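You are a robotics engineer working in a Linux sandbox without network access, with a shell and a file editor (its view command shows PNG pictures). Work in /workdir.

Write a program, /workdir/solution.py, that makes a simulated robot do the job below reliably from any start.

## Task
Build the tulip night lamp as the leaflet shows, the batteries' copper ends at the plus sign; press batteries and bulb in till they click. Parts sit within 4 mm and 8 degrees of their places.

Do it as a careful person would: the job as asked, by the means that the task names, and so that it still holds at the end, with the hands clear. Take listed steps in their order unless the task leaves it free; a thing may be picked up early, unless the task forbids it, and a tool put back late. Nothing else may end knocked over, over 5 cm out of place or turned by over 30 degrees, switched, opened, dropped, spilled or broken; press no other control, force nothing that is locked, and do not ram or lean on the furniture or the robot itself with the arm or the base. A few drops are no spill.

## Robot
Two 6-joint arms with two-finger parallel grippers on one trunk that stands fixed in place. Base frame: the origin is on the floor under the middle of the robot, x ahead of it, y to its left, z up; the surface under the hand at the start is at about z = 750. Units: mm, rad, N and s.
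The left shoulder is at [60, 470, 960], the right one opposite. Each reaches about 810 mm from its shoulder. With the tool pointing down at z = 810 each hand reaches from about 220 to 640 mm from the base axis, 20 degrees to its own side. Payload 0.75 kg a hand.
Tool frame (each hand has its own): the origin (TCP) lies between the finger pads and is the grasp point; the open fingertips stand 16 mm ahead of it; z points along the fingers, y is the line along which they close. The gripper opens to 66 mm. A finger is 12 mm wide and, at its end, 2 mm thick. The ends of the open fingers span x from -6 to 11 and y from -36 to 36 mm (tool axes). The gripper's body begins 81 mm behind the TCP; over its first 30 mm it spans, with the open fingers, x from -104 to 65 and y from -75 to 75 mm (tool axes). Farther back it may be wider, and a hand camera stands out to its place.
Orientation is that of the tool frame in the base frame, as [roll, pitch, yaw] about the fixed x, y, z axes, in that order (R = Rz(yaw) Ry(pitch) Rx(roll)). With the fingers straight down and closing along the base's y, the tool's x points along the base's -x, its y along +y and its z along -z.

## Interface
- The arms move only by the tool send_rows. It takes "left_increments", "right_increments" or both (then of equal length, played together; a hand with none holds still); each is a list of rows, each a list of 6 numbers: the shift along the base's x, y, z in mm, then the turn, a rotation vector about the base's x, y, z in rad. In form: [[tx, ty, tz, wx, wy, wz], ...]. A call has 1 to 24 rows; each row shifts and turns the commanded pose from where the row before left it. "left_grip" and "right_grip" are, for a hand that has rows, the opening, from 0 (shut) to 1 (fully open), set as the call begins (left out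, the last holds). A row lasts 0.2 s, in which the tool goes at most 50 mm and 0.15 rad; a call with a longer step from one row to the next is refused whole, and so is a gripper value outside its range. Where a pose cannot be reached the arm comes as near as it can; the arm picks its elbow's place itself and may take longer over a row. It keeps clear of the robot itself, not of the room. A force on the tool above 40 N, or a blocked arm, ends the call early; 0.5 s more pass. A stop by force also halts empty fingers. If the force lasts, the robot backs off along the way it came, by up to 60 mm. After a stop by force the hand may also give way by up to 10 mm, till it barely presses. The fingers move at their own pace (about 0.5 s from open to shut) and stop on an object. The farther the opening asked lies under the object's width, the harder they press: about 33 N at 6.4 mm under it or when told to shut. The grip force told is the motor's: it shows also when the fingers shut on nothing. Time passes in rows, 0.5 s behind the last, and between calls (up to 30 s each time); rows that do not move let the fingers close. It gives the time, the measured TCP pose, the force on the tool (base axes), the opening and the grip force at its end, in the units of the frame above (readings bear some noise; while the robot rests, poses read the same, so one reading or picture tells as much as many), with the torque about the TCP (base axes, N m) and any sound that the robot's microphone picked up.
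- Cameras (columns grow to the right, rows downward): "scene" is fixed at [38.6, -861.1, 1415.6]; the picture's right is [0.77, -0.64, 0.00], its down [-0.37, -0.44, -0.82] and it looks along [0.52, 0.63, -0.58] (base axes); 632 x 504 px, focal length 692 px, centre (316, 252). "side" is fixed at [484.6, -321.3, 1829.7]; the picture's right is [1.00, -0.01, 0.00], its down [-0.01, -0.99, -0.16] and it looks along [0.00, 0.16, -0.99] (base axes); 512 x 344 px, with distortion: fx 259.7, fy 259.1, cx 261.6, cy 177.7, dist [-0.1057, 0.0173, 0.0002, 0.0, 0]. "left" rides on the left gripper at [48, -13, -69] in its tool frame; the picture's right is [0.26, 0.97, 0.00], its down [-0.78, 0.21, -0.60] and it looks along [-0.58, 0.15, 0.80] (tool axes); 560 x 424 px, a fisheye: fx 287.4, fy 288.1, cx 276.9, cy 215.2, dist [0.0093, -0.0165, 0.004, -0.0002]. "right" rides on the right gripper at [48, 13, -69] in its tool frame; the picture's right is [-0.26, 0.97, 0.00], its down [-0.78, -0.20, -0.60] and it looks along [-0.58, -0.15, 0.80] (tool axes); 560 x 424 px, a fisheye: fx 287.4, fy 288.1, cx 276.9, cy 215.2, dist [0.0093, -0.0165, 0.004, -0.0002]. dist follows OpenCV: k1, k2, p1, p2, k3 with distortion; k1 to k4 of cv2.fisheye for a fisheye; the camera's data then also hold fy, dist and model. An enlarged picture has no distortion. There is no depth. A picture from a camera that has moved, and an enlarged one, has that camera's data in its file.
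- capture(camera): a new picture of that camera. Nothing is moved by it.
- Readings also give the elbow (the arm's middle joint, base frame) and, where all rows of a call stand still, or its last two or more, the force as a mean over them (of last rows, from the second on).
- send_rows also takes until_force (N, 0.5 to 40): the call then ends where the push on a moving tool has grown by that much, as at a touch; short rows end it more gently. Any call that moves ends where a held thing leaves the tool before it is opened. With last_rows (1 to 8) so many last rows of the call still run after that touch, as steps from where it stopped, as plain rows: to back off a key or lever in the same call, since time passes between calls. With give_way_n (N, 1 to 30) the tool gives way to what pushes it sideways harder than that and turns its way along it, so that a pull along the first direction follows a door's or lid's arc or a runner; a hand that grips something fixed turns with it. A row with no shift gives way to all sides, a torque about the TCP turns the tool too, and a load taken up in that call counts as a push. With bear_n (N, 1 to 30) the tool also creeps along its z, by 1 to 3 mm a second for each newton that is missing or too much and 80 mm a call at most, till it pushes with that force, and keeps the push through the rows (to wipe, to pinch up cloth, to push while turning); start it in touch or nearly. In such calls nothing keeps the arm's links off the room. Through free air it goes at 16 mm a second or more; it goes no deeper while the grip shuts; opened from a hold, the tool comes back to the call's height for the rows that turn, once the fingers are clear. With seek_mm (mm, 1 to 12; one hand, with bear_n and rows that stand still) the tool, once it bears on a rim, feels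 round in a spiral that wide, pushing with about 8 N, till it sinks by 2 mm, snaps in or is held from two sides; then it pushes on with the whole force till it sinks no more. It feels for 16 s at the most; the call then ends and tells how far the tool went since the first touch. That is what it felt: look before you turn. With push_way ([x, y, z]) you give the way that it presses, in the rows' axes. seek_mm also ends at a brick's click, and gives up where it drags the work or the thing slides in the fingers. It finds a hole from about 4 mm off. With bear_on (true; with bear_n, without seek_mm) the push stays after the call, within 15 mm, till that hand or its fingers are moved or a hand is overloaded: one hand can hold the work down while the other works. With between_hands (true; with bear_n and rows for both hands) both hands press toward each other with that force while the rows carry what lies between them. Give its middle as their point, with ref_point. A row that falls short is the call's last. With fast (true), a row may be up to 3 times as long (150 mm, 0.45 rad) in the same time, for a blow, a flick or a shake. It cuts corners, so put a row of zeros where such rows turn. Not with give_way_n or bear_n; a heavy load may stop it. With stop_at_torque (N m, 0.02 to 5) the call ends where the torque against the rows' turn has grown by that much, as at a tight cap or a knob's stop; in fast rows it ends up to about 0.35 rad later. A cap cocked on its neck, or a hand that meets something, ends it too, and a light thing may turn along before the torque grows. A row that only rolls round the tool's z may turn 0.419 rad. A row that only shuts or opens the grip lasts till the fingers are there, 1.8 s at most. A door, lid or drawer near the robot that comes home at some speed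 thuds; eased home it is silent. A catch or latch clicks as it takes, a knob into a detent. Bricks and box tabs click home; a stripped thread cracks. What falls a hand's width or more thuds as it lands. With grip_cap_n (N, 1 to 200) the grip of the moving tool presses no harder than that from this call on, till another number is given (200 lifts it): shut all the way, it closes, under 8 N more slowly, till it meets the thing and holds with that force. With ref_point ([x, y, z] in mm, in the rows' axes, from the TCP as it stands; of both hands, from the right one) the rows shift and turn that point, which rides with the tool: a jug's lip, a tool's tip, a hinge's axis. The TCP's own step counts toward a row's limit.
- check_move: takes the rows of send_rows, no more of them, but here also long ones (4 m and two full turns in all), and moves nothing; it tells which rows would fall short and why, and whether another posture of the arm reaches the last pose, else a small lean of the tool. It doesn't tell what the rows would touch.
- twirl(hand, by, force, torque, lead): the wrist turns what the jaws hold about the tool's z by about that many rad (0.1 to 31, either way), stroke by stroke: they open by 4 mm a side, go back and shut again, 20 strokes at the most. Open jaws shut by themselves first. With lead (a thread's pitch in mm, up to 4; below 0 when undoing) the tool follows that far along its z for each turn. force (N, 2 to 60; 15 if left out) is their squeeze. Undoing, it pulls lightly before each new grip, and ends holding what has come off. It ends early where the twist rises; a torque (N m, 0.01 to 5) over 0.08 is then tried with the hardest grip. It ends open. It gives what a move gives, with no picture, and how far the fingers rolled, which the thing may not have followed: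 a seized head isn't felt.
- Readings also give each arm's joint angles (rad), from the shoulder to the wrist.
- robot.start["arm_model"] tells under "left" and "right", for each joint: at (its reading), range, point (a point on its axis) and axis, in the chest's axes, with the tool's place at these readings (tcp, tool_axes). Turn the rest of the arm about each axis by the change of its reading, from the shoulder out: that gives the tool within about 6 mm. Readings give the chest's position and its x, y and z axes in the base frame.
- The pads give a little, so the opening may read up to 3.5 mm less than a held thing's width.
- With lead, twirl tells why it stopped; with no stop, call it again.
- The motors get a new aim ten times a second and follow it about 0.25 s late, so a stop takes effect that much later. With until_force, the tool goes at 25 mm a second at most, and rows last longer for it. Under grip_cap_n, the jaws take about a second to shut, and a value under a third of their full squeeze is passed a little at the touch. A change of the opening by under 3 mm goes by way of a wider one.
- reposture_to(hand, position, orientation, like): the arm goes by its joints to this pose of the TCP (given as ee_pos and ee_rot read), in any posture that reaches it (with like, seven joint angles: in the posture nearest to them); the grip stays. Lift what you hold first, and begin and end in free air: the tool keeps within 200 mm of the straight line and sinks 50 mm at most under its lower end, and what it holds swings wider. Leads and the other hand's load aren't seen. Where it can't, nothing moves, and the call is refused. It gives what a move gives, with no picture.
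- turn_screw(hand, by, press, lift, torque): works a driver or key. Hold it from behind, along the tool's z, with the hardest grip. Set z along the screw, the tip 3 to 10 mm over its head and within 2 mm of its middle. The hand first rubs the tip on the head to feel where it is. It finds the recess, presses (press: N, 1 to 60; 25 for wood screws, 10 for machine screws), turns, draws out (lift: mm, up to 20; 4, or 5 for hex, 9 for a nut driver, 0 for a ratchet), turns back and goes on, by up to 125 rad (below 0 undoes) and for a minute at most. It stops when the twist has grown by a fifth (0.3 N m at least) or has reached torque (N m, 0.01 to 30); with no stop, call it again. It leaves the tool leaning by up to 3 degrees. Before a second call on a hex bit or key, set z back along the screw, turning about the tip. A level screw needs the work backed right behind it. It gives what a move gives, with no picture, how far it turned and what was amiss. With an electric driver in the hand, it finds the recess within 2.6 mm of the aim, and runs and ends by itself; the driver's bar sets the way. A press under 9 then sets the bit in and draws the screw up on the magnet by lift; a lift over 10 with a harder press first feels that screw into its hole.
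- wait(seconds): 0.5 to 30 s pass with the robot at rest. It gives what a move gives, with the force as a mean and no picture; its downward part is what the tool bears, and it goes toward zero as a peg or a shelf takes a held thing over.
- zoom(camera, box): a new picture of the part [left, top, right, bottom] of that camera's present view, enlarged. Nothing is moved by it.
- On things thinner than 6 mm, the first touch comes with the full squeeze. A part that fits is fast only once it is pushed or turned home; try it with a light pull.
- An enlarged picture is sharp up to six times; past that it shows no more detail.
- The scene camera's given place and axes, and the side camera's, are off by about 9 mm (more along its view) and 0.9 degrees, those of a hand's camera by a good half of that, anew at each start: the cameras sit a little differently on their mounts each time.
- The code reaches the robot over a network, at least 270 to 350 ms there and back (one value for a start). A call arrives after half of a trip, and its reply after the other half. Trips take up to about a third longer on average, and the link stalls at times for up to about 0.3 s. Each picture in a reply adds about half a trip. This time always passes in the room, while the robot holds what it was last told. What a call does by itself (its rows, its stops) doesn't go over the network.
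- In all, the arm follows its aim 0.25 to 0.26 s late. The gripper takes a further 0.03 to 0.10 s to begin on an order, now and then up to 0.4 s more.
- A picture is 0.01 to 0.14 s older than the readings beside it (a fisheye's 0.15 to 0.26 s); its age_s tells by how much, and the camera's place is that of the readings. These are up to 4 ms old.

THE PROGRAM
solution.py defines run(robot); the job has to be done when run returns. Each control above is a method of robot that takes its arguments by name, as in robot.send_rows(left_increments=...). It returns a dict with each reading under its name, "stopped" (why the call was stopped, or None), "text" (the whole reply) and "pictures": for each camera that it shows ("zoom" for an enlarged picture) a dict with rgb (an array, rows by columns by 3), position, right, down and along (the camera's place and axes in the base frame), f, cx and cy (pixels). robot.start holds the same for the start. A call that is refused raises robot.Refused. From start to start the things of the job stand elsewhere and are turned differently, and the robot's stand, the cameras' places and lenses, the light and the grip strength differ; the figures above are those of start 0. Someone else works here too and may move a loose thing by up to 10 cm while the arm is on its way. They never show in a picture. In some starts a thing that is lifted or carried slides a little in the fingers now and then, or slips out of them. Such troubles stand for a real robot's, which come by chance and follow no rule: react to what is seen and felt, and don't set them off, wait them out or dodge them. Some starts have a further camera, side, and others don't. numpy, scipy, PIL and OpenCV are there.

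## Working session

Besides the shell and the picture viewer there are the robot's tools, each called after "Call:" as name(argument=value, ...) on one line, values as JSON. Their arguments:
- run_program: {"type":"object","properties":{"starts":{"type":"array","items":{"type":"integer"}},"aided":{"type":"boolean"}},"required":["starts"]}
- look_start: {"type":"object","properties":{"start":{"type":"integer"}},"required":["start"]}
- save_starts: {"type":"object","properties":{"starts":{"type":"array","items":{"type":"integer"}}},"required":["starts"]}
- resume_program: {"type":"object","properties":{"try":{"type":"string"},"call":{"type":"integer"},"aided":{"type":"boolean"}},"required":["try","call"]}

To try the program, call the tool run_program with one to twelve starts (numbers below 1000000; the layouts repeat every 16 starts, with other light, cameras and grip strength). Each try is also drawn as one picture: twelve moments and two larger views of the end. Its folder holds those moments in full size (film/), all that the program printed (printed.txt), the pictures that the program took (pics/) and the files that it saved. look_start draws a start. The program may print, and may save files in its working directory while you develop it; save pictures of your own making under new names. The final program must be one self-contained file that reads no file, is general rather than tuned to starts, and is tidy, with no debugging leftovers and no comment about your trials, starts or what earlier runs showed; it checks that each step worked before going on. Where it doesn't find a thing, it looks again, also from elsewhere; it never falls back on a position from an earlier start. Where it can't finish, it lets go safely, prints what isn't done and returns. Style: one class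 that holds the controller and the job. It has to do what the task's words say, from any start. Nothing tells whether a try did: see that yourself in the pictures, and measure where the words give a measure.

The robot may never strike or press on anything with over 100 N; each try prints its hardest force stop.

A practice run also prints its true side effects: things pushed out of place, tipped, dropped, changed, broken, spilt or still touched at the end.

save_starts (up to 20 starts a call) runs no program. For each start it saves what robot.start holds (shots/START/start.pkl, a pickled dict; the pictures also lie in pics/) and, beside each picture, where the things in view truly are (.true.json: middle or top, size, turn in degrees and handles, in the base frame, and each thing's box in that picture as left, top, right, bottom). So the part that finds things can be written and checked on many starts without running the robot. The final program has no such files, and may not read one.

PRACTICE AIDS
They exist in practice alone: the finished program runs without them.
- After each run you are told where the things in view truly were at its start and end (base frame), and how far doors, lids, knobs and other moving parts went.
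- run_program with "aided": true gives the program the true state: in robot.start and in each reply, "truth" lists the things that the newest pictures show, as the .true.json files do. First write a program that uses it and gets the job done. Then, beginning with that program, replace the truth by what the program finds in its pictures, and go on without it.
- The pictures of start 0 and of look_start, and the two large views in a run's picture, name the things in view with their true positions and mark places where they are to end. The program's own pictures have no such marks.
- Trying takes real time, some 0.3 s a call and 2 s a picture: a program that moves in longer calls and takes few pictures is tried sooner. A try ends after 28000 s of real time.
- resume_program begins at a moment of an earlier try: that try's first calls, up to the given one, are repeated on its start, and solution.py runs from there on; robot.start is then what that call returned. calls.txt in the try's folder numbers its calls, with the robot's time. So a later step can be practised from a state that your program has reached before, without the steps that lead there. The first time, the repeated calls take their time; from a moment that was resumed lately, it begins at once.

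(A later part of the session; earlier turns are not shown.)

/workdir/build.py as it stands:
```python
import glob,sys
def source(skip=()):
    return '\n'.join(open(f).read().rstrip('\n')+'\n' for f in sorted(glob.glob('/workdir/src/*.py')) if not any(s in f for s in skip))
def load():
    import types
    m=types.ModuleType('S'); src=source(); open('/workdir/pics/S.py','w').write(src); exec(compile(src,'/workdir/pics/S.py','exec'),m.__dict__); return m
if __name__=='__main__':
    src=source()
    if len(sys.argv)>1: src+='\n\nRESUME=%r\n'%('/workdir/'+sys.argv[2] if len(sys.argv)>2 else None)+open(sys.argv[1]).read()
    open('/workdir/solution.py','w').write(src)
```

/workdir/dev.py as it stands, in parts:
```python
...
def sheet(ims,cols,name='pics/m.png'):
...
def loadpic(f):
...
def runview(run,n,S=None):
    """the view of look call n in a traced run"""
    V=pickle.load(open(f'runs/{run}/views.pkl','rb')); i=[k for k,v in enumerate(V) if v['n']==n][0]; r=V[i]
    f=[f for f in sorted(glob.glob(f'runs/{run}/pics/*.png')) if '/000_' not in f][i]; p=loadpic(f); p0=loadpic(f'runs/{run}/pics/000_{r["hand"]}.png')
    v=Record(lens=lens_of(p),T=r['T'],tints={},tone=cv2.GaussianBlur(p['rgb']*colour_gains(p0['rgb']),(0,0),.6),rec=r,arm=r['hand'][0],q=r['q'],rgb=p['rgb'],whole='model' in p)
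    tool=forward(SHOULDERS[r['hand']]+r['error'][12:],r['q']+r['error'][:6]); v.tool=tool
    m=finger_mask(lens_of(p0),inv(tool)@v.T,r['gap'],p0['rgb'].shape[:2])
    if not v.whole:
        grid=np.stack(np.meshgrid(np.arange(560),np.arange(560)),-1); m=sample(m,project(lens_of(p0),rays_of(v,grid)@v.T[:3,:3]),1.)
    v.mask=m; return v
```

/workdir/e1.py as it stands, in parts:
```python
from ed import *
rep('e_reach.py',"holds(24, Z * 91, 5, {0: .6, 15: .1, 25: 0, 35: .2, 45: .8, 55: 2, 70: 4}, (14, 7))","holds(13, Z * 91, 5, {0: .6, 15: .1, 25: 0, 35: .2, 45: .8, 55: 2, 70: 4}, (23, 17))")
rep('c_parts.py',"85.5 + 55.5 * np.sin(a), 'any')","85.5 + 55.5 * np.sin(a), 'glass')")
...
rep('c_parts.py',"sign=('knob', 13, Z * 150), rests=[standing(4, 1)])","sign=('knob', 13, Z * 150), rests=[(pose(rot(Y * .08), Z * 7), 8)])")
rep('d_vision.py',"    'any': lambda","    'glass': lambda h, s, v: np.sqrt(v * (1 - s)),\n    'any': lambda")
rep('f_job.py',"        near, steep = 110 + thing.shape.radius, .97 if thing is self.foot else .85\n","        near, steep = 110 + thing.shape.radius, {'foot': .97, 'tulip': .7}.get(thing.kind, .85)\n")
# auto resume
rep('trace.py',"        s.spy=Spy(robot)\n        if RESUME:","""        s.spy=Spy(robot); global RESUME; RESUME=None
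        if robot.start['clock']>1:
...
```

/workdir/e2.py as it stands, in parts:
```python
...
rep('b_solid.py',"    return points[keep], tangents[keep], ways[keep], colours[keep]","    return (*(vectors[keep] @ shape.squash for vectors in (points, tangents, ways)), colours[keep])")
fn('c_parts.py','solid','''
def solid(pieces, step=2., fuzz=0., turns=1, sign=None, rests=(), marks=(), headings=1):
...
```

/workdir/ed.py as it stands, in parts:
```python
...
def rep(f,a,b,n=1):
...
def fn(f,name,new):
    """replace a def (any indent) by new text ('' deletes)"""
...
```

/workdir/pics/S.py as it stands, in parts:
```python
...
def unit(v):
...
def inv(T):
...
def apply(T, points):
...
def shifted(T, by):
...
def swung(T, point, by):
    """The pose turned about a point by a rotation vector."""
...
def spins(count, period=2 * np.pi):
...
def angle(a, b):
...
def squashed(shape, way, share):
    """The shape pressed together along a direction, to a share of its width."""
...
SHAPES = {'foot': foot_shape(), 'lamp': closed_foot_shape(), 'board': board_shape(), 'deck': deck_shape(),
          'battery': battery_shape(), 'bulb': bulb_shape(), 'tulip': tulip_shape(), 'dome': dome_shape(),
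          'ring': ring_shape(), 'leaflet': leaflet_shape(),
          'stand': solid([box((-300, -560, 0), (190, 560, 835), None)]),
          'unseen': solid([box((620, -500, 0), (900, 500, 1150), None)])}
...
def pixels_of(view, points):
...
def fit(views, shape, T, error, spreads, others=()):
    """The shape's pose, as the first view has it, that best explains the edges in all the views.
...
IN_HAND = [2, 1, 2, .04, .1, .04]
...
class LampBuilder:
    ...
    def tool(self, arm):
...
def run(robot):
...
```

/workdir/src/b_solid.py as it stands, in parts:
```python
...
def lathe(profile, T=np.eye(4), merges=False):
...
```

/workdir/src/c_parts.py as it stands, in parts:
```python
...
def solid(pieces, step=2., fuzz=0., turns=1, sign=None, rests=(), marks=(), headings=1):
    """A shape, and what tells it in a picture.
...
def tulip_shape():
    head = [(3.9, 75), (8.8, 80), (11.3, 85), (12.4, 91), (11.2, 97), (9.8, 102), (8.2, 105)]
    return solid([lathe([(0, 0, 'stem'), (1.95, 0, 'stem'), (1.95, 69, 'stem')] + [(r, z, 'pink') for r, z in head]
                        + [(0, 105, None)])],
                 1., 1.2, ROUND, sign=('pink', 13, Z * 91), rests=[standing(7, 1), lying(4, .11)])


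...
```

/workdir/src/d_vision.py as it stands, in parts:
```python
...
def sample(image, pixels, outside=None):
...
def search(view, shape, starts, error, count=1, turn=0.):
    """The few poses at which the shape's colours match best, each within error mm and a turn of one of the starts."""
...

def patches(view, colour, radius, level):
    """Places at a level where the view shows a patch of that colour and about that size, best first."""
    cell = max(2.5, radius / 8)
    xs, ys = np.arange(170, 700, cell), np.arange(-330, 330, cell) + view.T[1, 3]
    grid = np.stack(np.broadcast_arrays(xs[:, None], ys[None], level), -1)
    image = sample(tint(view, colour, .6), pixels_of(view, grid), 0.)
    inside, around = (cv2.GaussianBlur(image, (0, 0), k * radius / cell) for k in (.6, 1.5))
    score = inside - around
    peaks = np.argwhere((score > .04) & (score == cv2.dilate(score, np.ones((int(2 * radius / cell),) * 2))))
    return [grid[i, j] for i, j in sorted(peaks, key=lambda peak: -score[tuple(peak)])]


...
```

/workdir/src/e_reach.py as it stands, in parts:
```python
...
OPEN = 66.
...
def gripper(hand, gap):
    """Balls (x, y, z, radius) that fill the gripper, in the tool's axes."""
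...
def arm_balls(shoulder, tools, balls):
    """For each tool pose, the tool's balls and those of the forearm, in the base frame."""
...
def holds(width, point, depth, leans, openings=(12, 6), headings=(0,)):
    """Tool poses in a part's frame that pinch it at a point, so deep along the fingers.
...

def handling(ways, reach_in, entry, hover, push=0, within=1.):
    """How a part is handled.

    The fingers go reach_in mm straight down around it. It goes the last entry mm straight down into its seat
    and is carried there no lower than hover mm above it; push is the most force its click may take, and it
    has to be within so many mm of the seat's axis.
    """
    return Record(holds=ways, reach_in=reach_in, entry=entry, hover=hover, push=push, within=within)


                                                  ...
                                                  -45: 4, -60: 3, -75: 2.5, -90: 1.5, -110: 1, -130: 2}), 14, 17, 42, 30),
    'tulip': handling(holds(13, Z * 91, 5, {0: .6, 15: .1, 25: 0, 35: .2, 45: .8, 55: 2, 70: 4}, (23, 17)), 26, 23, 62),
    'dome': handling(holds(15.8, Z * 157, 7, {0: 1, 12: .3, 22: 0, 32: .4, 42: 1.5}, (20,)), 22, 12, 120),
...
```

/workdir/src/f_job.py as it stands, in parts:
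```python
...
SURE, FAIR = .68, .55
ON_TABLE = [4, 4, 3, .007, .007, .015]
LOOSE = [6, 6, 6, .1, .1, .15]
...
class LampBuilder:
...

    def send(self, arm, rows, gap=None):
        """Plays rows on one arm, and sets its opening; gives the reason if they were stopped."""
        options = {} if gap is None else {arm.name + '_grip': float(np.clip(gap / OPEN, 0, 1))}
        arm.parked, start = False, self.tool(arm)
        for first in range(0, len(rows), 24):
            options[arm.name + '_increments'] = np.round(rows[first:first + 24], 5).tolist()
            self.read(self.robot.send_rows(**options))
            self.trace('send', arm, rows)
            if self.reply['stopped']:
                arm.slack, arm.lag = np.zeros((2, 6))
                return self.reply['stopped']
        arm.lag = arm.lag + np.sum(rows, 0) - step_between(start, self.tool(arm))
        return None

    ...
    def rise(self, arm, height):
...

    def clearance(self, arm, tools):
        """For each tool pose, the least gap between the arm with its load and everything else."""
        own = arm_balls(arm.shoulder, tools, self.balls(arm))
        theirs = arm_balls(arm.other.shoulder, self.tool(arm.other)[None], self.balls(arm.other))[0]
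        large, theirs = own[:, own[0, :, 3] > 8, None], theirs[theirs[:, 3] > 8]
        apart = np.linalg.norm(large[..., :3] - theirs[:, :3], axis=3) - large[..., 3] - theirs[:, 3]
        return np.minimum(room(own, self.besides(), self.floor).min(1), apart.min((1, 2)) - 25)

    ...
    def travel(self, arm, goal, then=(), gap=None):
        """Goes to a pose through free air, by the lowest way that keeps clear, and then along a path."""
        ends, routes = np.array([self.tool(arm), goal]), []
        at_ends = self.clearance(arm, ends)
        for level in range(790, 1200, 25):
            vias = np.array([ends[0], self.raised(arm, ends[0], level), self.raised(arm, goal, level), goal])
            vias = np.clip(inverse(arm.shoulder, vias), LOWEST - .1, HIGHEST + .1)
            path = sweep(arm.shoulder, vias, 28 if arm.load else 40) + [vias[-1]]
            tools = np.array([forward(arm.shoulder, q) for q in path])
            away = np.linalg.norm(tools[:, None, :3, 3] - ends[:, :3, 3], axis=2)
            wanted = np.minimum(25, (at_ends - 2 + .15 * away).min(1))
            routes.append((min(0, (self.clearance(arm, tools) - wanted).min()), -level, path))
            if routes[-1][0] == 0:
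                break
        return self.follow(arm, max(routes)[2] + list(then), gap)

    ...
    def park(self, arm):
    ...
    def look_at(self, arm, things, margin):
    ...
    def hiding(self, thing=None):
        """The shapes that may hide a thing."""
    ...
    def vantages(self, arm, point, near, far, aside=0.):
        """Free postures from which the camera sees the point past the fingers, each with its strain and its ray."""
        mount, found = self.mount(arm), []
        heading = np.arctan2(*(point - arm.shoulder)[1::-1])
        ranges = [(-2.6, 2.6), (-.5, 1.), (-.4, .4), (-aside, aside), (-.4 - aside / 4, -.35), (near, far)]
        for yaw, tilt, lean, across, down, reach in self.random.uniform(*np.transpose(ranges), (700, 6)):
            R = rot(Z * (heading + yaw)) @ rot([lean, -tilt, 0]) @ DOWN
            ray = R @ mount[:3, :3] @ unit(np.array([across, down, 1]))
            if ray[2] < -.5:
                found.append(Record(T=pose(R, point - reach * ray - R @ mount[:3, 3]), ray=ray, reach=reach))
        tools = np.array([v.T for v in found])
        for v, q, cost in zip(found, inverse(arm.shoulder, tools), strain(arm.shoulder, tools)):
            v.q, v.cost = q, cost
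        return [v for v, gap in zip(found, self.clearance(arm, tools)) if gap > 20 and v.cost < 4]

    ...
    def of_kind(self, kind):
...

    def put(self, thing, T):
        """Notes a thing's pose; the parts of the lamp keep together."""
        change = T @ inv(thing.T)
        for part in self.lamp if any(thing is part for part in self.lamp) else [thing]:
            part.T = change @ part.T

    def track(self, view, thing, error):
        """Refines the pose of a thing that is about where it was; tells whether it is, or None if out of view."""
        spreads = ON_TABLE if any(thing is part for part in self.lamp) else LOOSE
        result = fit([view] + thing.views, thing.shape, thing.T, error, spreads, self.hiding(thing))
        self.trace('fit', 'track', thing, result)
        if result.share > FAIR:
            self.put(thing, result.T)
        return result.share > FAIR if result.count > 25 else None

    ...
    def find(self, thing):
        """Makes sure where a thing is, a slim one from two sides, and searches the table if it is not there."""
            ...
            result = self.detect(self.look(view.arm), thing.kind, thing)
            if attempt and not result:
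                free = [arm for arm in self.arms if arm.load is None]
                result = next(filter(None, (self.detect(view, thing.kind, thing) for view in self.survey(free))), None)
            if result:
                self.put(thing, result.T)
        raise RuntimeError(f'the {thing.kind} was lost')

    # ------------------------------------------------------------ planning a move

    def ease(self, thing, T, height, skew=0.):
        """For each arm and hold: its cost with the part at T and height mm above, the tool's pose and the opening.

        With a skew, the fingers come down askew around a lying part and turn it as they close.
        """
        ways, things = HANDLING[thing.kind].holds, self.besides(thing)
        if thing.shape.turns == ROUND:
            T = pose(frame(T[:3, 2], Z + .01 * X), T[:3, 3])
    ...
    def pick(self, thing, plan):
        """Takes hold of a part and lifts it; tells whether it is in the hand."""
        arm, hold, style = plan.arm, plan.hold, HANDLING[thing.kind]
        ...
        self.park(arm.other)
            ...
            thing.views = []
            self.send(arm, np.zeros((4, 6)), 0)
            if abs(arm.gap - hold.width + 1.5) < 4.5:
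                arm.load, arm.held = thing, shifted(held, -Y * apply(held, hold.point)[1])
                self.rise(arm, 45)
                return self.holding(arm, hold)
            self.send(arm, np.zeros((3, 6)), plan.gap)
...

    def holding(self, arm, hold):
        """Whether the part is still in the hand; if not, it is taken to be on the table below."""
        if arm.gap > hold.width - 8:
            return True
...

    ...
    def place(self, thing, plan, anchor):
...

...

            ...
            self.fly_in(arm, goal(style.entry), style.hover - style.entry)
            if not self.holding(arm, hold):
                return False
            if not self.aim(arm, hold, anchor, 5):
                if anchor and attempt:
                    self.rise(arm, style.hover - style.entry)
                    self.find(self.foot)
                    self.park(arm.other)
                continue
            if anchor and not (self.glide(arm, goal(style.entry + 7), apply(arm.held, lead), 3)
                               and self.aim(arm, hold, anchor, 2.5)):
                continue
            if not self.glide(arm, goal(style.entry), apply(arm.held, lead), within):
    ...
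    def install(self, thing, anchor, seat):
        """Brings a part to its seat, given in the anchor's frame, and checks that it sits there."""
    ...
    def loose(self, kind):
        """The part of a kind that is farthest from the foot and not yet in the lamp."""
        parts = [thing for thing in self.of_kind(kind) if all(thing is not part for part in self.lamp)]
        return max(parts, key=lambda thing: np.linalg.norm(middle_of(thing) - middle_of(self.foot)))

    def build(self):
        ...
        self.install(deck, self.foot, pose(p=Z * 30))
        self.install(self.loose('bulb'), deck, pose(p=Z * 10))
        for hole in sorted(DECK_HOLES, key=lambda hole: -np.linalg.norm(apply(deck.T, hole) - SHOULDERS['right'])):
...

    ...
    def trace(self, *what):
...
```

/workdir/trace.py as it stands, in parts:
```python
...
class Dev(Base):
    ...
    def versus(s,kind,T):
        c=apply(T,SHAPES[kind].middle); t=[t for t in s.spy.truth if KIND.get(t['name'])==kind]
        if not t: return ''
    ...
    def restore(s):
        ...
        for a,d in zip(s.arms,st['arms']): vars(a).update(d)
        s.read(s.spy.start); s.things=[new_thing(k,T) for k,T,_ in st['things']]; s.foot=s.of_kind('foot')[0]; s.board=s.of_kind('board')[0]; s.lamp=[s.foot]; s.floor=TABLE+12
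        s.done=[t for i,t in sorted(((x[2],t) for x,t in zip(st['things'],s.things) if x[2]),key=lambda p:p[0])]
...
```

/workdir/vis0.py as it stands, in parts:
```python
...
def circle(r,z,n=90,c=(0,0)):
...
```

View /workdir/pics/m.png

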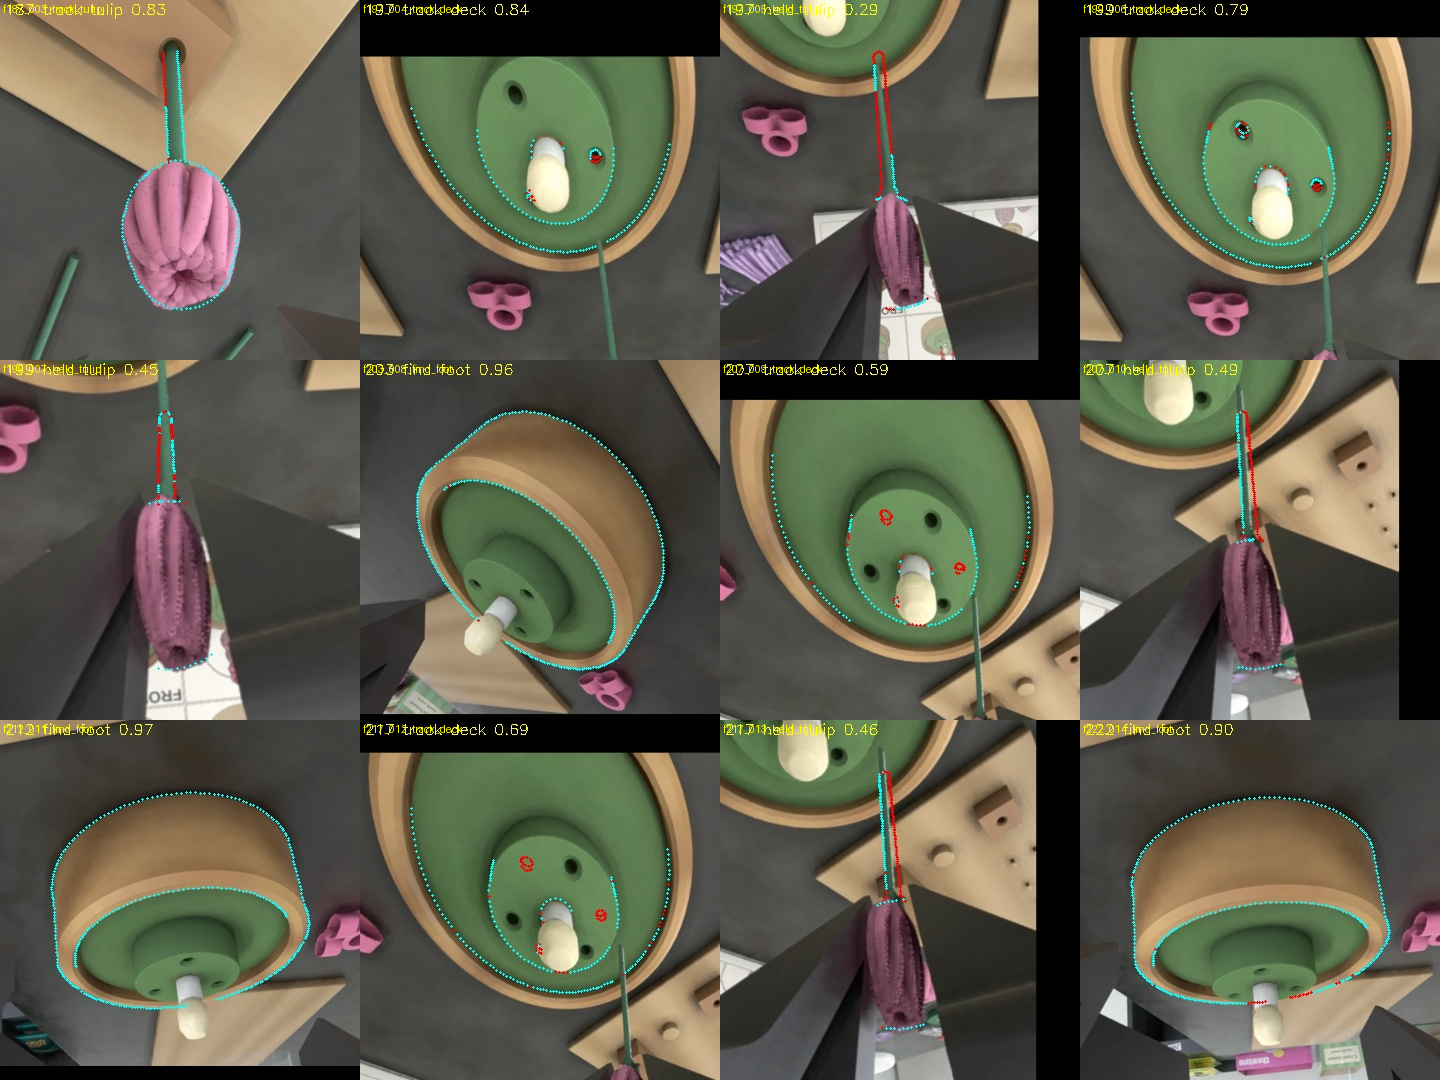

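```bash
cd /workdir && ls runs/016_start11/pics | head -5; python3 - <<'E'
from ed import *
rep('dev.py',"""p0=loadpic(f'runs/{run}/pics/000_{r["hand"]}.png')""","""p0=loadpic(sorted(glob.glob(f'runs/*_start{run.split("start")[1]}/pics/000_{r["hand"]}.png'))[-1])""")
rep('dev.py',"arm=r['hand'][0],","arm=sys.intern(r['hand']),")
E
OMP_NUM_THREADS=1 python3 b9.py
```

```text
215_zoom.json
215_zoom.png
217_zoom.json
217_zoom.png
220_zoom.json
197 11.3 0.3 0.08 173 [-6.04  0.47 -1.28] tilt 3.6 5 [38.86  1.37 86.61] [1.97 0.63 2.  ]
197 11.3 0.37 0.10 173 [-6.02  0.66 -1.31] tilt 3.7 5 [38.87  1.4  86.63] [1.97 0.63 2.  ]
197 11.3 0.44 0.09 171 [-5.97  0.81 -1.33] tilt 3.8 5 [38.87  1.42 86.64] [1.97 0.62 2.  ]
197 11.3 0.5 0.08 172 [-5.97  0.98 -1.36] tilt 3.9 5 [38.86  1.51 86.68] [1.97 0.61 2.  ]
197 11.3 0.57 0.00 178 [-7.08 -3.3  -1.01] tilt 2.8 5 [39.36 -0.08 86.13] [2. 1. 2.]
199 10.2 0.3 0.80 233 [-11.07  -3.68  -1.7 ] tilt 2.4 4 [38.32 -0.58 81.45] [1.78 0.4  1.77]
199 10.2 0.37 0.80 211 [-10.83  -3.67  -2.09] tilt 2.3 4 [38.38 -0.61 81.86] [1.79 0.38 1.74]
199 10.2 0.44 0.81 202 [-10.47  -3.66  -2.46] tilt 2.1 4 [38.42 -0.65 82.25] [1.79 0.38 1.72]
199 10.2 0.5 0.79 197 [-10.21  -3.64  -2.44] tilt 1.9 4 [38.32 -0.64 82.28] [1.79 0.38 1.76]
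199 10.2 0.57 0.75 194 [-10.07  -3.64  -1.99] tilt 1.8 4 [38.03 -0.64 81.92] [1.79 0.37 1.9 ]
207 10.2 0.3 0.00 194 [-6.48 -2.25 -1.85] tilt 2.1 5 [37.2   0.12 81.62] [1.98 0.95 2.  ]
207 10.2 0.37 0.00 194 [-6.5  -2.29 -1.85] tilt 2.1 5 [37.21  0.12 81.62] [1.98 0.94 2.  ]
207 10.2 0.44 0.00 184 [-6.41 -2.42 -1.85] tilt 2.2 5 [37.22  0.1  81.61] [1.98 0.94 2.  ]
207 10.2 0.5 0.00 175 [-6.54 -2.12 -1.84] tilt 2.0 5 [37.19  0.15 81.63] [1.97 0.92 2.  ]
207 10.2 0.57 0.00 174 [-6.48 -2.26 -1.85] tilt 2.1 5 [37.2   0.12 81.62] [1.98 0.94 2.  ]
227 7.4 0.3 0.00 175 [-8.29 -2.59 -2.17] tilt 6.4 10 [33.66 -0.01 76.72] [2. 1. 2.]
227 7.4 0.37 0.00 168 [-8.28 -2.56 -2.17] tilt 6.4 10 [33.67 -0.01 76.72] [1.99 0.96 2.  ]
227 7.4 0.44 0.00 164 [-8.3  -2.6  -2.17] tilt 6.4 10 [33.66 -0.   76.72] [1.99 0.98 2.  ]
227 7.4 0.5 0.00 161 [-8.27 -2.55 -2.17] tilt 6.4 10 [33.67 -0.01 76.72] [1.99 0.98 2.  ]
227 7.4 0.57 0.00 162 [-8.28 -2.57 -2.17] tilt 6.4 10 [33.67 -0.01 76.72] [2.   0.99 2.  ]
```

```bash
cd /workdir && ls runs/016_start11/pics/*.png | xargs -n1 basename | tr '\n' ' '; python3 -c "
import pickle;print([v['n'] for v in pickle.load(open('runs/016_start11/views.pkl','rb'))])"; ls runs/015_start11/pics/*.png | xargs -n1 basename | tr '\n' ' ';python3 -c "
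import pickle;print([v['n'] for v in pickle.load(open('runs/015_start11/views.pkl','rb'))])"
```

```text
215_zoom.png 217_zoom.png 220_zoom.png 223_zoom.png 233_zoom.png 236_zoom.png 240_zoom.png 245_zoom.png 250_zoom.png 256_zoom.png 261_zoom.png 267_zoom.png 274_zoom.png [182, 185, 187, 197, 199, 203, 207, 212, 217, 222, 227, 233]
000_left.png 000_right.png 000_scene.png 000_side.png 004_right.png 005_zoom.png 006_zoom.png 009_zoom.png 012_zoom.png 015_zoom.png 018_zoom.png 021_zoom.png 025_left.png 026_zoom.png 029_zoom.png 030_left.png 031_zoom.png 034_zoom.png 037_zoom.png 040_zoom.png 043_zoom.png 046_left.png 047_zoom.png 048_zoom.png 049_zoom.png 050_zoom.png 051_zoom.png 053_zoom.png 054_zoom.png 057_left.png 058_zoom.png 059_zoom.png 060_zoom.png 063_left.png 064_zoom.png 065_zoom.png 066_zoom.png 068_left.png 070_zoom.png 071_zoom.png 072_zoom.png 076_right.png 077_zoom.png 078_zoom.png 079_zoom.png 080_zoom.png 081_zoom.png 084_right.png 085_zoom.png 088_zoom.png 090_zoom.png 093_zoom.png 095_zoom.png 106_zoom.png 109_zoom.png 119_zoom.png 122_zoom.png 124_zoom.png 127_zoom.png 137_zoom.png 140_zoom.png 150_zoom.png 152_zoom.png 156_zoom.png 166_zoom.png 168_zoom.png 176_zoom.png 180_zoom.png 182_zoom.png 185_zoom.png 188_zoom.png 198_zoom.png 201_zoom.png 214_zoom.png 216_zoom.png 218_zoom.png 219_right.png 220_zoom.png 221_zoom.png 224_zoom.png 227_zoom.png 229_zoom.png 241_zoom.png 243_zoom.png 246_zoom.png 257_zoom.png 260_zoom.png 263_zoom.png 275_zoom.png 278_zoom.png 280_zoom.png 294_zoom.png 296_zoom.png 298_zoom.png [3, 4, 5, 7, 9, 11, 13, 15, 18, 19, 21, 22, 23, 25, 27, 29, 31, 33, 34, 35, 36, 37, 38, 39, 40, 42, 43, 44, 45, 47, 48, 49, 50, 52, 53, 54, 55, 58, 59, 60, 61, 62, 63, 65, 66, 68, 70, 72, 74, 83, 86, 95, 97, 99, 101, 110, 113, 122, 124,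 127, 136, 138, 146, 149, 151, 154, 156, 165, 168, 180, 182, 184, 185, 186, 187, 189, 192, 194, 205, 207, 209, 220, 222, 225, 236, 239, 241, 254, 256, 258]
```

```bash
cd /workdir && python3 - <<'E'
from ed import *
rep('dev.py',"if '/000_' not in f][i]","if '/000_' not in f][i-len(V)]")
E
OMP_NUM_THREADS=1 python3 b9.py
```

```text
197 11.3 0.3 0.81 249 [-7.48 -3.36 -0.74] tilt 2.9 5 [39.89 -0.67 85.57] [1.78 0.42 1.5 ]
197 11.3 0.37 0.85 244 [-7.18 -3.35 -0.86] tilt 2.8 5 [39.86 -0.69 85.73] [1.78 0.4  1.41]
197 11.3 0.44 0.85 228 [-6.97 -3.33 -1.03] tilt 2.7 5 [39.84 -0.75 85.93] [1.79 0.39 1.37]
197 11.3 0.5 0.85 212 [-6.62 -3.33 -1.27] tilt 2.5 5 [39.82 -0.74 86.22] [1.78 0.38 1.33]
197 11.3 0.57 0.83 205 [-6.19 -3.31 -1.55] tilt 2.3 5 [39.82 -0.77 86.54] [1.78 0.39 1.3 ]
199 10.2 0.3 0.72 234 [-7.71 -1.67 -0.55] tilt 2.3 4 [34.76  2.98 81.8 ] [1.77 0.46 1.44]
199 10.2 0.37 0.84 229 [-7.44 -1.67 -0.46] tilt 2.3 4 [34.62  3.   81.77] [1.76 0.44 1.4 ]
199 10.2 0.44 0.83 211 [-7.11 -1.67 -0.58] tilt 2.2 4 [34.54  2.98 81.93] [1.76 0.43 1.33]
199 10.2 0.5 0.82 200 [-6.75 -1.65 -0.8 ] tilt 2.2 4 [34.48  2.99 82.21] [1.76 0.43 1.3 ]
199 10.2 0.57 0.82 195 [-6.59 -1.62 -1.04] tilt 2.2 4 [34.46  3.   82.48] [1.75 0.42 1.25]
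207 10.2 0.3 0.83 235 [-7.04 -1.29 -1.06] tilt 4.3 5 [34.9   2.6  81.83] [1.76 0.44 1.39]
207 10.2 0.37 0.83 230 [-6.91 -1.1  -1.13] tilt 4.3 5 [34.79  2.57 81.95] [1.75 0.43 1.32]
207 10.2 0.44 0.84 218 [-6.66 -0.67 -1.34] tilt 4.2 5 [34.74  2.53 82.22] [1.75 0.43 1.26]
207 10.2 0.5 0.83 205 [-6.49 -0.32 -1.59] tilt 4.1 5 [34.78  2.5  82.47] [1.76 0.43 1.21]
207 10.2 0.57 0.77 196 [-6.44 -0.22 -1.75] tilt 4.1 5 [34.78  2.44 82.66] [1.76 0.43 1.21]
227 7.4 0.3 0.72 196 [-6.46 -1.79 -1.54] tilt 8.1 10 [33.57  0.1  75.81] [1.77 0.46 1.26]
227 7.4 0.37 0.78 185 [-6.46 -1.84 -1.58] tilt 8.1 10 [33.57  0.07 75.85] [1.77 0.44 1.26]
227 7.4 0.44 0.76 179 [-6.78 -1.92 -1.7 ] tilt 7.9 10 [33.52  0.04 76.04] [1.78 0.43 1.24]
227 7.4 0.5 0.76 175 [-7.08 -1.99 -1.76] tilt 7.7 10 [33.49  0.02 76.17] [1.78 0.43 1.23]
227 7.4 0.57 0.73 173 [-7.51 -2.11 -1.93] tilt 7.4 10 [33.45 -0.01 76.43] [1.78 0.43 1.23]
```

View /workdir/pics/m.png

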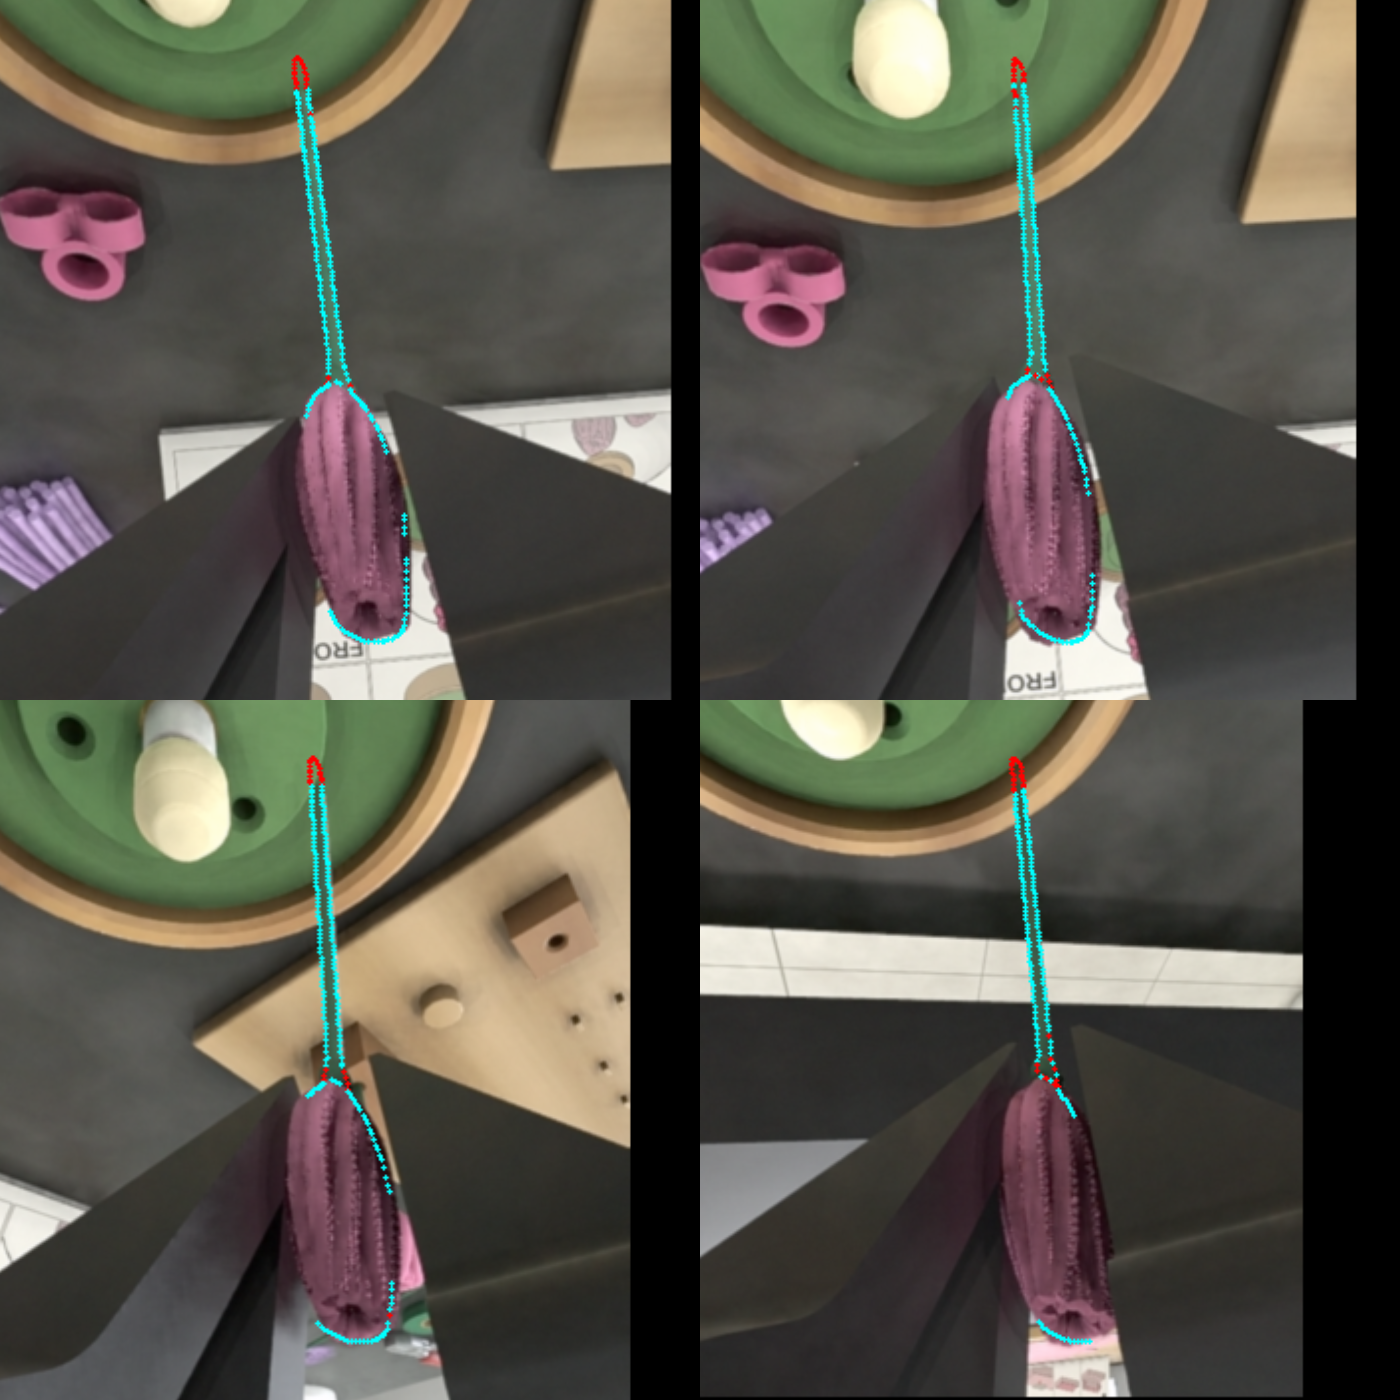

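```bash
cd /workdir && cat > b10.py <<'E'
from dev import *
ims=[]
for n in (197,199,207,217,227):
    v=runview('016_start11',n); held=v.rec['held'][0][1]; T=v.tool@held
    sh=squashed(SHAPES['tulip'],held[1,:3],.42)
    r=fit([v],sh,shifted(T,Z*{197:0,199:5,207:5,217:5,227:11}[n]),5,IN_HAND,[])
    uv=pixels_of(v,apply(r.T,np.array([Z*z for z in (0,5,10,15,20)]))); c=uv[2]; z=6
    im=cv2.warpAffine((255*(v.tone/255).clip(0,1)**.7).astype(np.uint8),np.array([[z,0,200-c[0]*z],[0,z,250-c[1]*z]]),(400,500),flags=cv2.INTER_CUBIC)
    for p in uv: cv2.circle(im,tuple(int(x) for x in (p-c)*z+(200+40,250)),2,(255,0,0),-1)
    ims.append(im)
sheet(ims,5)
E
OMP_NUM_THREADS=1 python3 b10.py
```

```text
(no output)
```

View /workdir/pics/m.png

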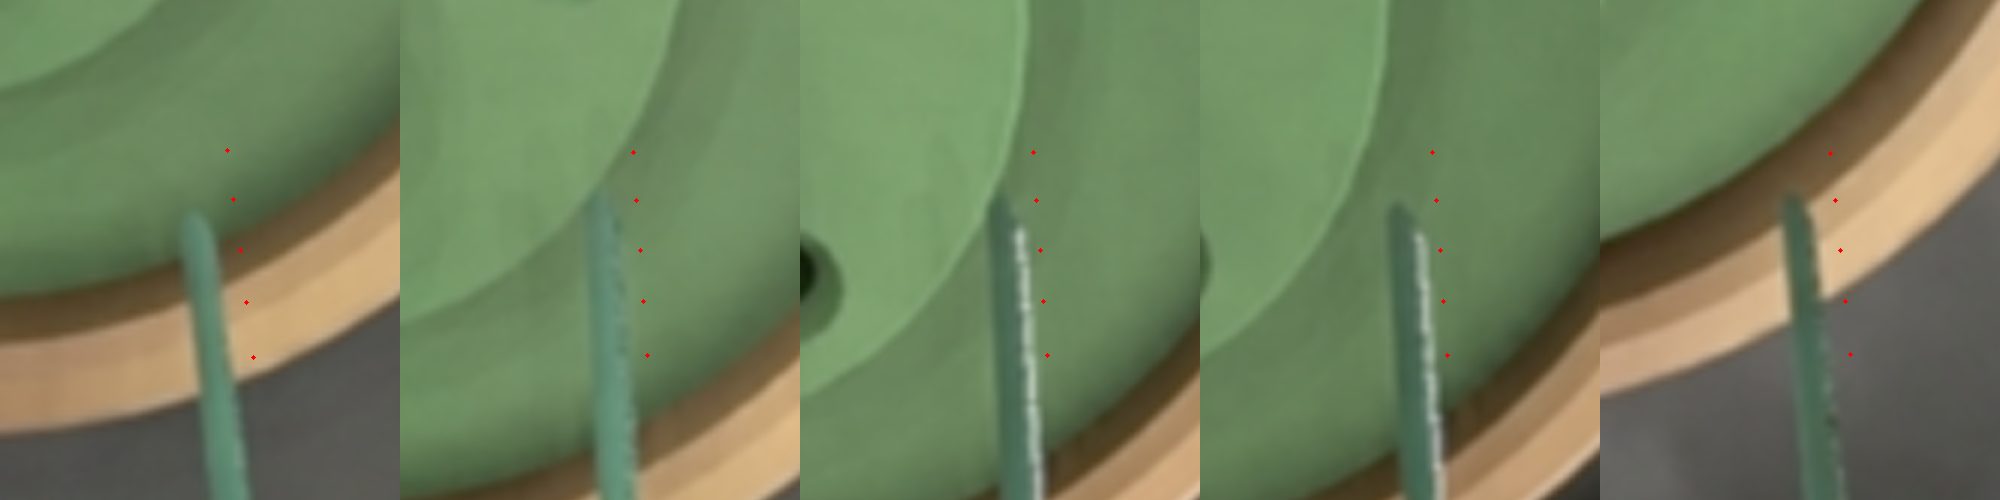

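```bash
cd /workdir && cat > e3.py <<'E'
from ed import *
rep('c_parts.py',"""    return solid([lathe([(0, 0, 'stem'), (1.95, 0, 'stem'), (1.95, 69, 'stem')] + [(r, z, 'pink') for r, z in head]
                        + [(0, 105, None)])],
                 1., 1.2,""","""    stem = [(0, 0), (.6, 0), (1.95, 2.5), (1.95, 69)]
    return solid([lathe([(r, z, 'stem') for r, z in stem] + [(r, z, 'pink') for r, z in head] + [(0, 105, None)])],
                 1., 1.2,""")
rep('d_vision.py','''def patches(view''','''def swing_to_tip(view, T, pinch):
    """A tulip's pose swung about the pinch until its tip is where the stem is seen to end."""
    eye, steps = view.T[:3, 3], np.arange(-9, 24, .25)
    line = apply(T, steps[:, None] * Z)
    aside = 3 * unit(np.cross(T[:3, 2], T[:3, 3] - eye))
    left, middle, right = sample(view.tone, pixels_of(view, line + aside * np.array([-1, 0, 1])[:, None, None]))
    contrast = np.minimum(np.linalg.norm(middle - left, axis=1), np.linalg.norm(middle - right, axis=1))
    level = max(5., min(12., .45 * np.median(contrast[steps > 12])))
    end = line[np.argmin(np.cumsum(np.minimum(contrast, 2 * level) - level))]
    sight = eye + (end - eye) * np.linspace(.8, 1.2, 400)[:, None]
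    tip = sight[np.argmin(abs(np.linalg.norm(sight - pinch, axis=1) - np.linalg.norm(T[:3, 3] - pinch)))]
    return swung(T, pinch, np.cross(unit(T[:3, 3] - pinch), unit(tip - pinch)))


def patches(view''')
# handling
rep('e_reach.py',"def handling(ways, reach_in, entry, hover, push=0, within=1.):","def handling(ways, reach_in, entry, hover, push=0, within=1., squeeze=200, give=6):")
rep('e_reach.py','''    has to be within so many mm of the seat's axis.
    """
    return Record(holds=ways, reach_in=reach_in, entry=entry, hover=hover, push=push, within=within)''','''    has to be within so many mm of the seat's axis. The fingers press with at most squeeze N, under which the
    opening may read give mm less than the part's width.
    """
    return Record(holds=ways, reach_in=reach_in, entry=entry, hover=hover, push=push, within=within,
                  squeeze=squeeze, give=give)''')
rep('e_reach.py',"holds(13, Z * 91, 5, {0: .6, 15: .1, 25: 0, 35: .2, 45: .8, 55: 2, 70: 4}, (23, 17)), 26, 23, 62),",
"holds(25, Z * 91, 7, {0: .6, 15: .1, 25: 0, 35: .2, 45: .8, 55: 2, 70: 4}, (11, 5)),\n                      26, 29, 62, squeeze=12, give=17),")
f='f_job.py'
rep(f,'''    def send(self, arm, rows, gap=None):
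        """Plays rows on one arm, and sets its opening; gives the reason if they were stopped."""
        options = {} if gap is None else {arm.name + '_grip': float(np.clip(gap / OPEN, 0, 1))}
''','''    def send(self, arm, rows, gap=None, **options):
        """Plays rows on one arm, and sets its opening; gives the reason if they were stopped."""
        if gap is not None:
            options[arm.name + '_grip'] = float(np.clip(gap / OPEN, 0, 1))
''')
fn(f,'balls','''
    def balls(self, arm, gap=None):
        """Balls that fill the gripper, at its opening or the given one, and its load."""
        balls = gripper(arm.name, round(gap or arm.gap))
        if arm.load is None:
            return balls
        skin = apply(arm.held, arm.load.shape.skin)
        return np.vstack([balls, np.c_[skin, np.ones(len(skin))]])
''')
rep(f,"def clearance(self, arm, tools):","def clearance(self, arm, tools, gap=None):")
rep(f,"own = arm_balls(arm.shoulder, tools, self.balls(arm))","own = arm_balls(arm.shoulder, tools, self.balls(arm, gap))")
rep(f,"at_ends = self.clearance(arm, ends)","at_ends = self.clearance(arm, ends, gap)")
rep(f,"(self.clearance(arm, tools) - wanted)","(self.clearance(arm, tools, gap) - wanted)")
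rep(f,"zip(found, self.clearance(arm, tools)) if gap > 20","zip(found, self.clearance(arm, tools, OPEN)) if gap > 20")
fn(f,'put','''
    def put(self, thing, T):
        """Notes a thing's pose, with the least turn that its symmetry allows; the parts of the lamp keep together."""
        T = max(T @ np.array(spins(thing.shape.turns)), key=lambda P: (P * thing.T)[:3, :3].sum())
        change = T @ inv(thing.T)
        for part in self.lamp if self.built(thing) else [thing]:
            part.T = change @ part.T

    def built(self, thing):
        return any(thing is part for part in self.lamp)
''')
rep(f,"spreads = ON_TABLE if any(thing is part for part in self.lamp) else LOOSE","spreads = ON_TABLE if self.built(thing) else LOOSE")
rep(f,"if all(thing is not part for part in self.lamp)]","if not self.built(thing)]")
rep(f,'''    # ------------------------------------------------------------ planning a move
''','''    def find_lamp(self):
        """Finds the foot anew; once the deck covers it, the deck's holes tell its heading."""
        self.find(self.foot)
        if self.foot.kind == 'lamp':
            self.find(self.of_kind('deck')[0])

    # ------------------------------------------------------------ planning a move
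''')
rep(f,"""            self.send(arm, np.zeros((4, 6)), 0)
            if abs(arm.gap - hold.width + 1.5) < 4.5:""","""            self.send(arm, np.zeros((6, 6)), 0, grip_cap_n=style.squeeze)
            if -3 < hold.width - arm.gap < style.give:""")
rep(f,"                return self.holding(arm, hold)","                return self.holding(arm)")
rep(f,"    def holding(self, arm, hold):","    def holding(self, arm):")
rep(f,"if arm.gap > hold.width - 8:","if arm.gap > 3:")
fn(f,'aim','''
    def aim(self, arm, hold, anchor, error, entered=False):
        """Measures the part in the hand, and the anchor below it if that is in view; tells whether that is there."""
        thing, shape = arm.load, arm.load.shape
        others = self.hiding(thing)
        view = self.look_at(arm, [thing] + [anchor] * bool(anchor), 8)
        found = anchor is None or self.track(view, anchor, error) is not False
        if thing.kind == 'tulip':
            shape = squashed(shape, arm.held[1, :3], np.clip(arm.gap / hold.width, .4, 1))
        pinch = apply(thing.T, hold.point)
        results = [fit([view], shape, thing.T, error, IN_HAND, others)]
        if results[0].share < SURE:
            starts = [swung(thing.T, pinch, self.tool(arm)[:3, 1] * a) for a in np.arange(-8, 9) * .08]
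            results += [fit([view], shape, T, 4, LOOSE, others) for T in search(view, shape, starts, 9, 3)]
        result = max(results, key=lambda r: r.share + .08 * (r is results[0]))
        self.trace('fit', 'held', thing, result)
        if result.share > .5:
            thing.T = result.T
            if thing.kind == 'tulip' and not entered:
                thing.T = swing_to_tip(view, thing.T, apply(thing.T, hold.point))
                self.trace('tip', thing.T[:3, 3] - result.T[:3, 3])
            arm.held = inv(self.tool(arm)) @ thing.T
        return found
''')
rep(f,"""            if not self.holding(arm, hold):
                return False
            if not self.aim(arm, hold, anchor, 5):
                if anchor and attempt:
                    self.rise(arm, style.hover - style.entry)
                    self.find(self.foot)
                    self.park(arm.other)
                continue
""","""            if not self.holding(arm):
                return False
            if not self.aim(arm, hold, anchor, 5):
                self.rise(arm, style.hover - style.entry)
                self.find_lamp()
                self.park(arm.other)
                continue
""")
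rep(f,"""                self.aim(arm, hold, anchor, 2.5)
            shift""","""                self.aim(arm, hold, anchor, 2.5, True)
            shift""")
rep(f,"""            if not self.holding(arm, hold):
                return False
        raise""","""            if not self.holding(arm):
                return False
        raise""")
rep(f,"""        self.install(self.loose('bulb')""","""        self.foot.kind, self.foot.shape = 'lamp', SHAPES['lamp']
        self.install(self.loose('bulb')""")
rep('trace.py',"s.foot=s.of_kind('foot')[0];","s.foot=(s.of_kind('foot')+s.of_kind('lamp'))[0];")
rep('trace.py',"KIND.get(t['name'])==kind]","KIND.get(t['name'])==kind.replace('lamp','foot')]")
E
python3 e3.py; cat > b10.py <<'E'
from dev import *
ims=[]
for n in (197,199,207,217,227):
    v=runview('016_start11',n); held=v.rec['held'][0][1]; T=v.tool@held
    sh=squashed(SHAPES['tulip'],held[1,:3],.42)
    t=[t for t in v.rec['truth'] if 'chenille' in t['name']]; t=min(t,key=lambda t:np.linalg.norm(t['centre']-v.tool[:3,3]))
    r=fit([v],sh,shifted(T,Z*{197:0,199:0,207:5,217:5,227:8}[n]),5,IN_HAND,[]); P=swing_to_tip(v,r.T,apply(r.T,Z*91))
    print(n,r.share,P[:3,3]-r.T[:3,3],np.degrees(angle(P[:3,2],Z)),t['tilt'],apply(P,sh.middle)-t['centre'],apply(inv(v.tool)@P,Z*0))
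    uv=pixels_of(v,apply(P,np.array([Z*z for z in (0,5,10,15,20)]))); c=uv[2]; z=6
    im=cv2.warpAffine((255*(v.tone/255).clip(0,1)**.7).astype(np.uint8),np.array([[z,0,100-c[0]*z],[0,z,200-c[1]*z]]),(200,300),flags=cv2.INTER_CUBIC)
    for p in uv: cv2.circle(im,tuple(int(x) for x in (p-c)*z+(100,200)),2,(255,0,0),-1)
    ims.append(im)
sheet(ims,5)
E
OMP_NUM_THREADS=1 python3 b10.py
```

```text
197 0.8571428571428571 [3.47 0.28 0.2 ] 4.671802998326156 5 [-5.57 -3.22 -0.92] [36.74 -1.39 87.3 ]
199 0.782051282051282 [ 3.8   0.27 -0.07] 1.9307171290241085 4 [-2.3  -1.16 -4.97] [32.63  2.12 87.61]
207 0.8362068965517241 [1.19 1.95 0.07] 4.796869313300725 5 [-6.31 -0.1  -1.21] [32.72  2.02 82.96]
217 0.8111587982832618 [1.6  2.55 0.1 ] 5.544926510160509 6 [-6.07  0.01 -1.56] [32.57  1.4  83.05]
227 0.7225130890052356 [ 2.18  0.52 -0.21] 5.050615917648135 10 [-7.43 -2.16 -4.21] [36.71  0.55 77.41]
```

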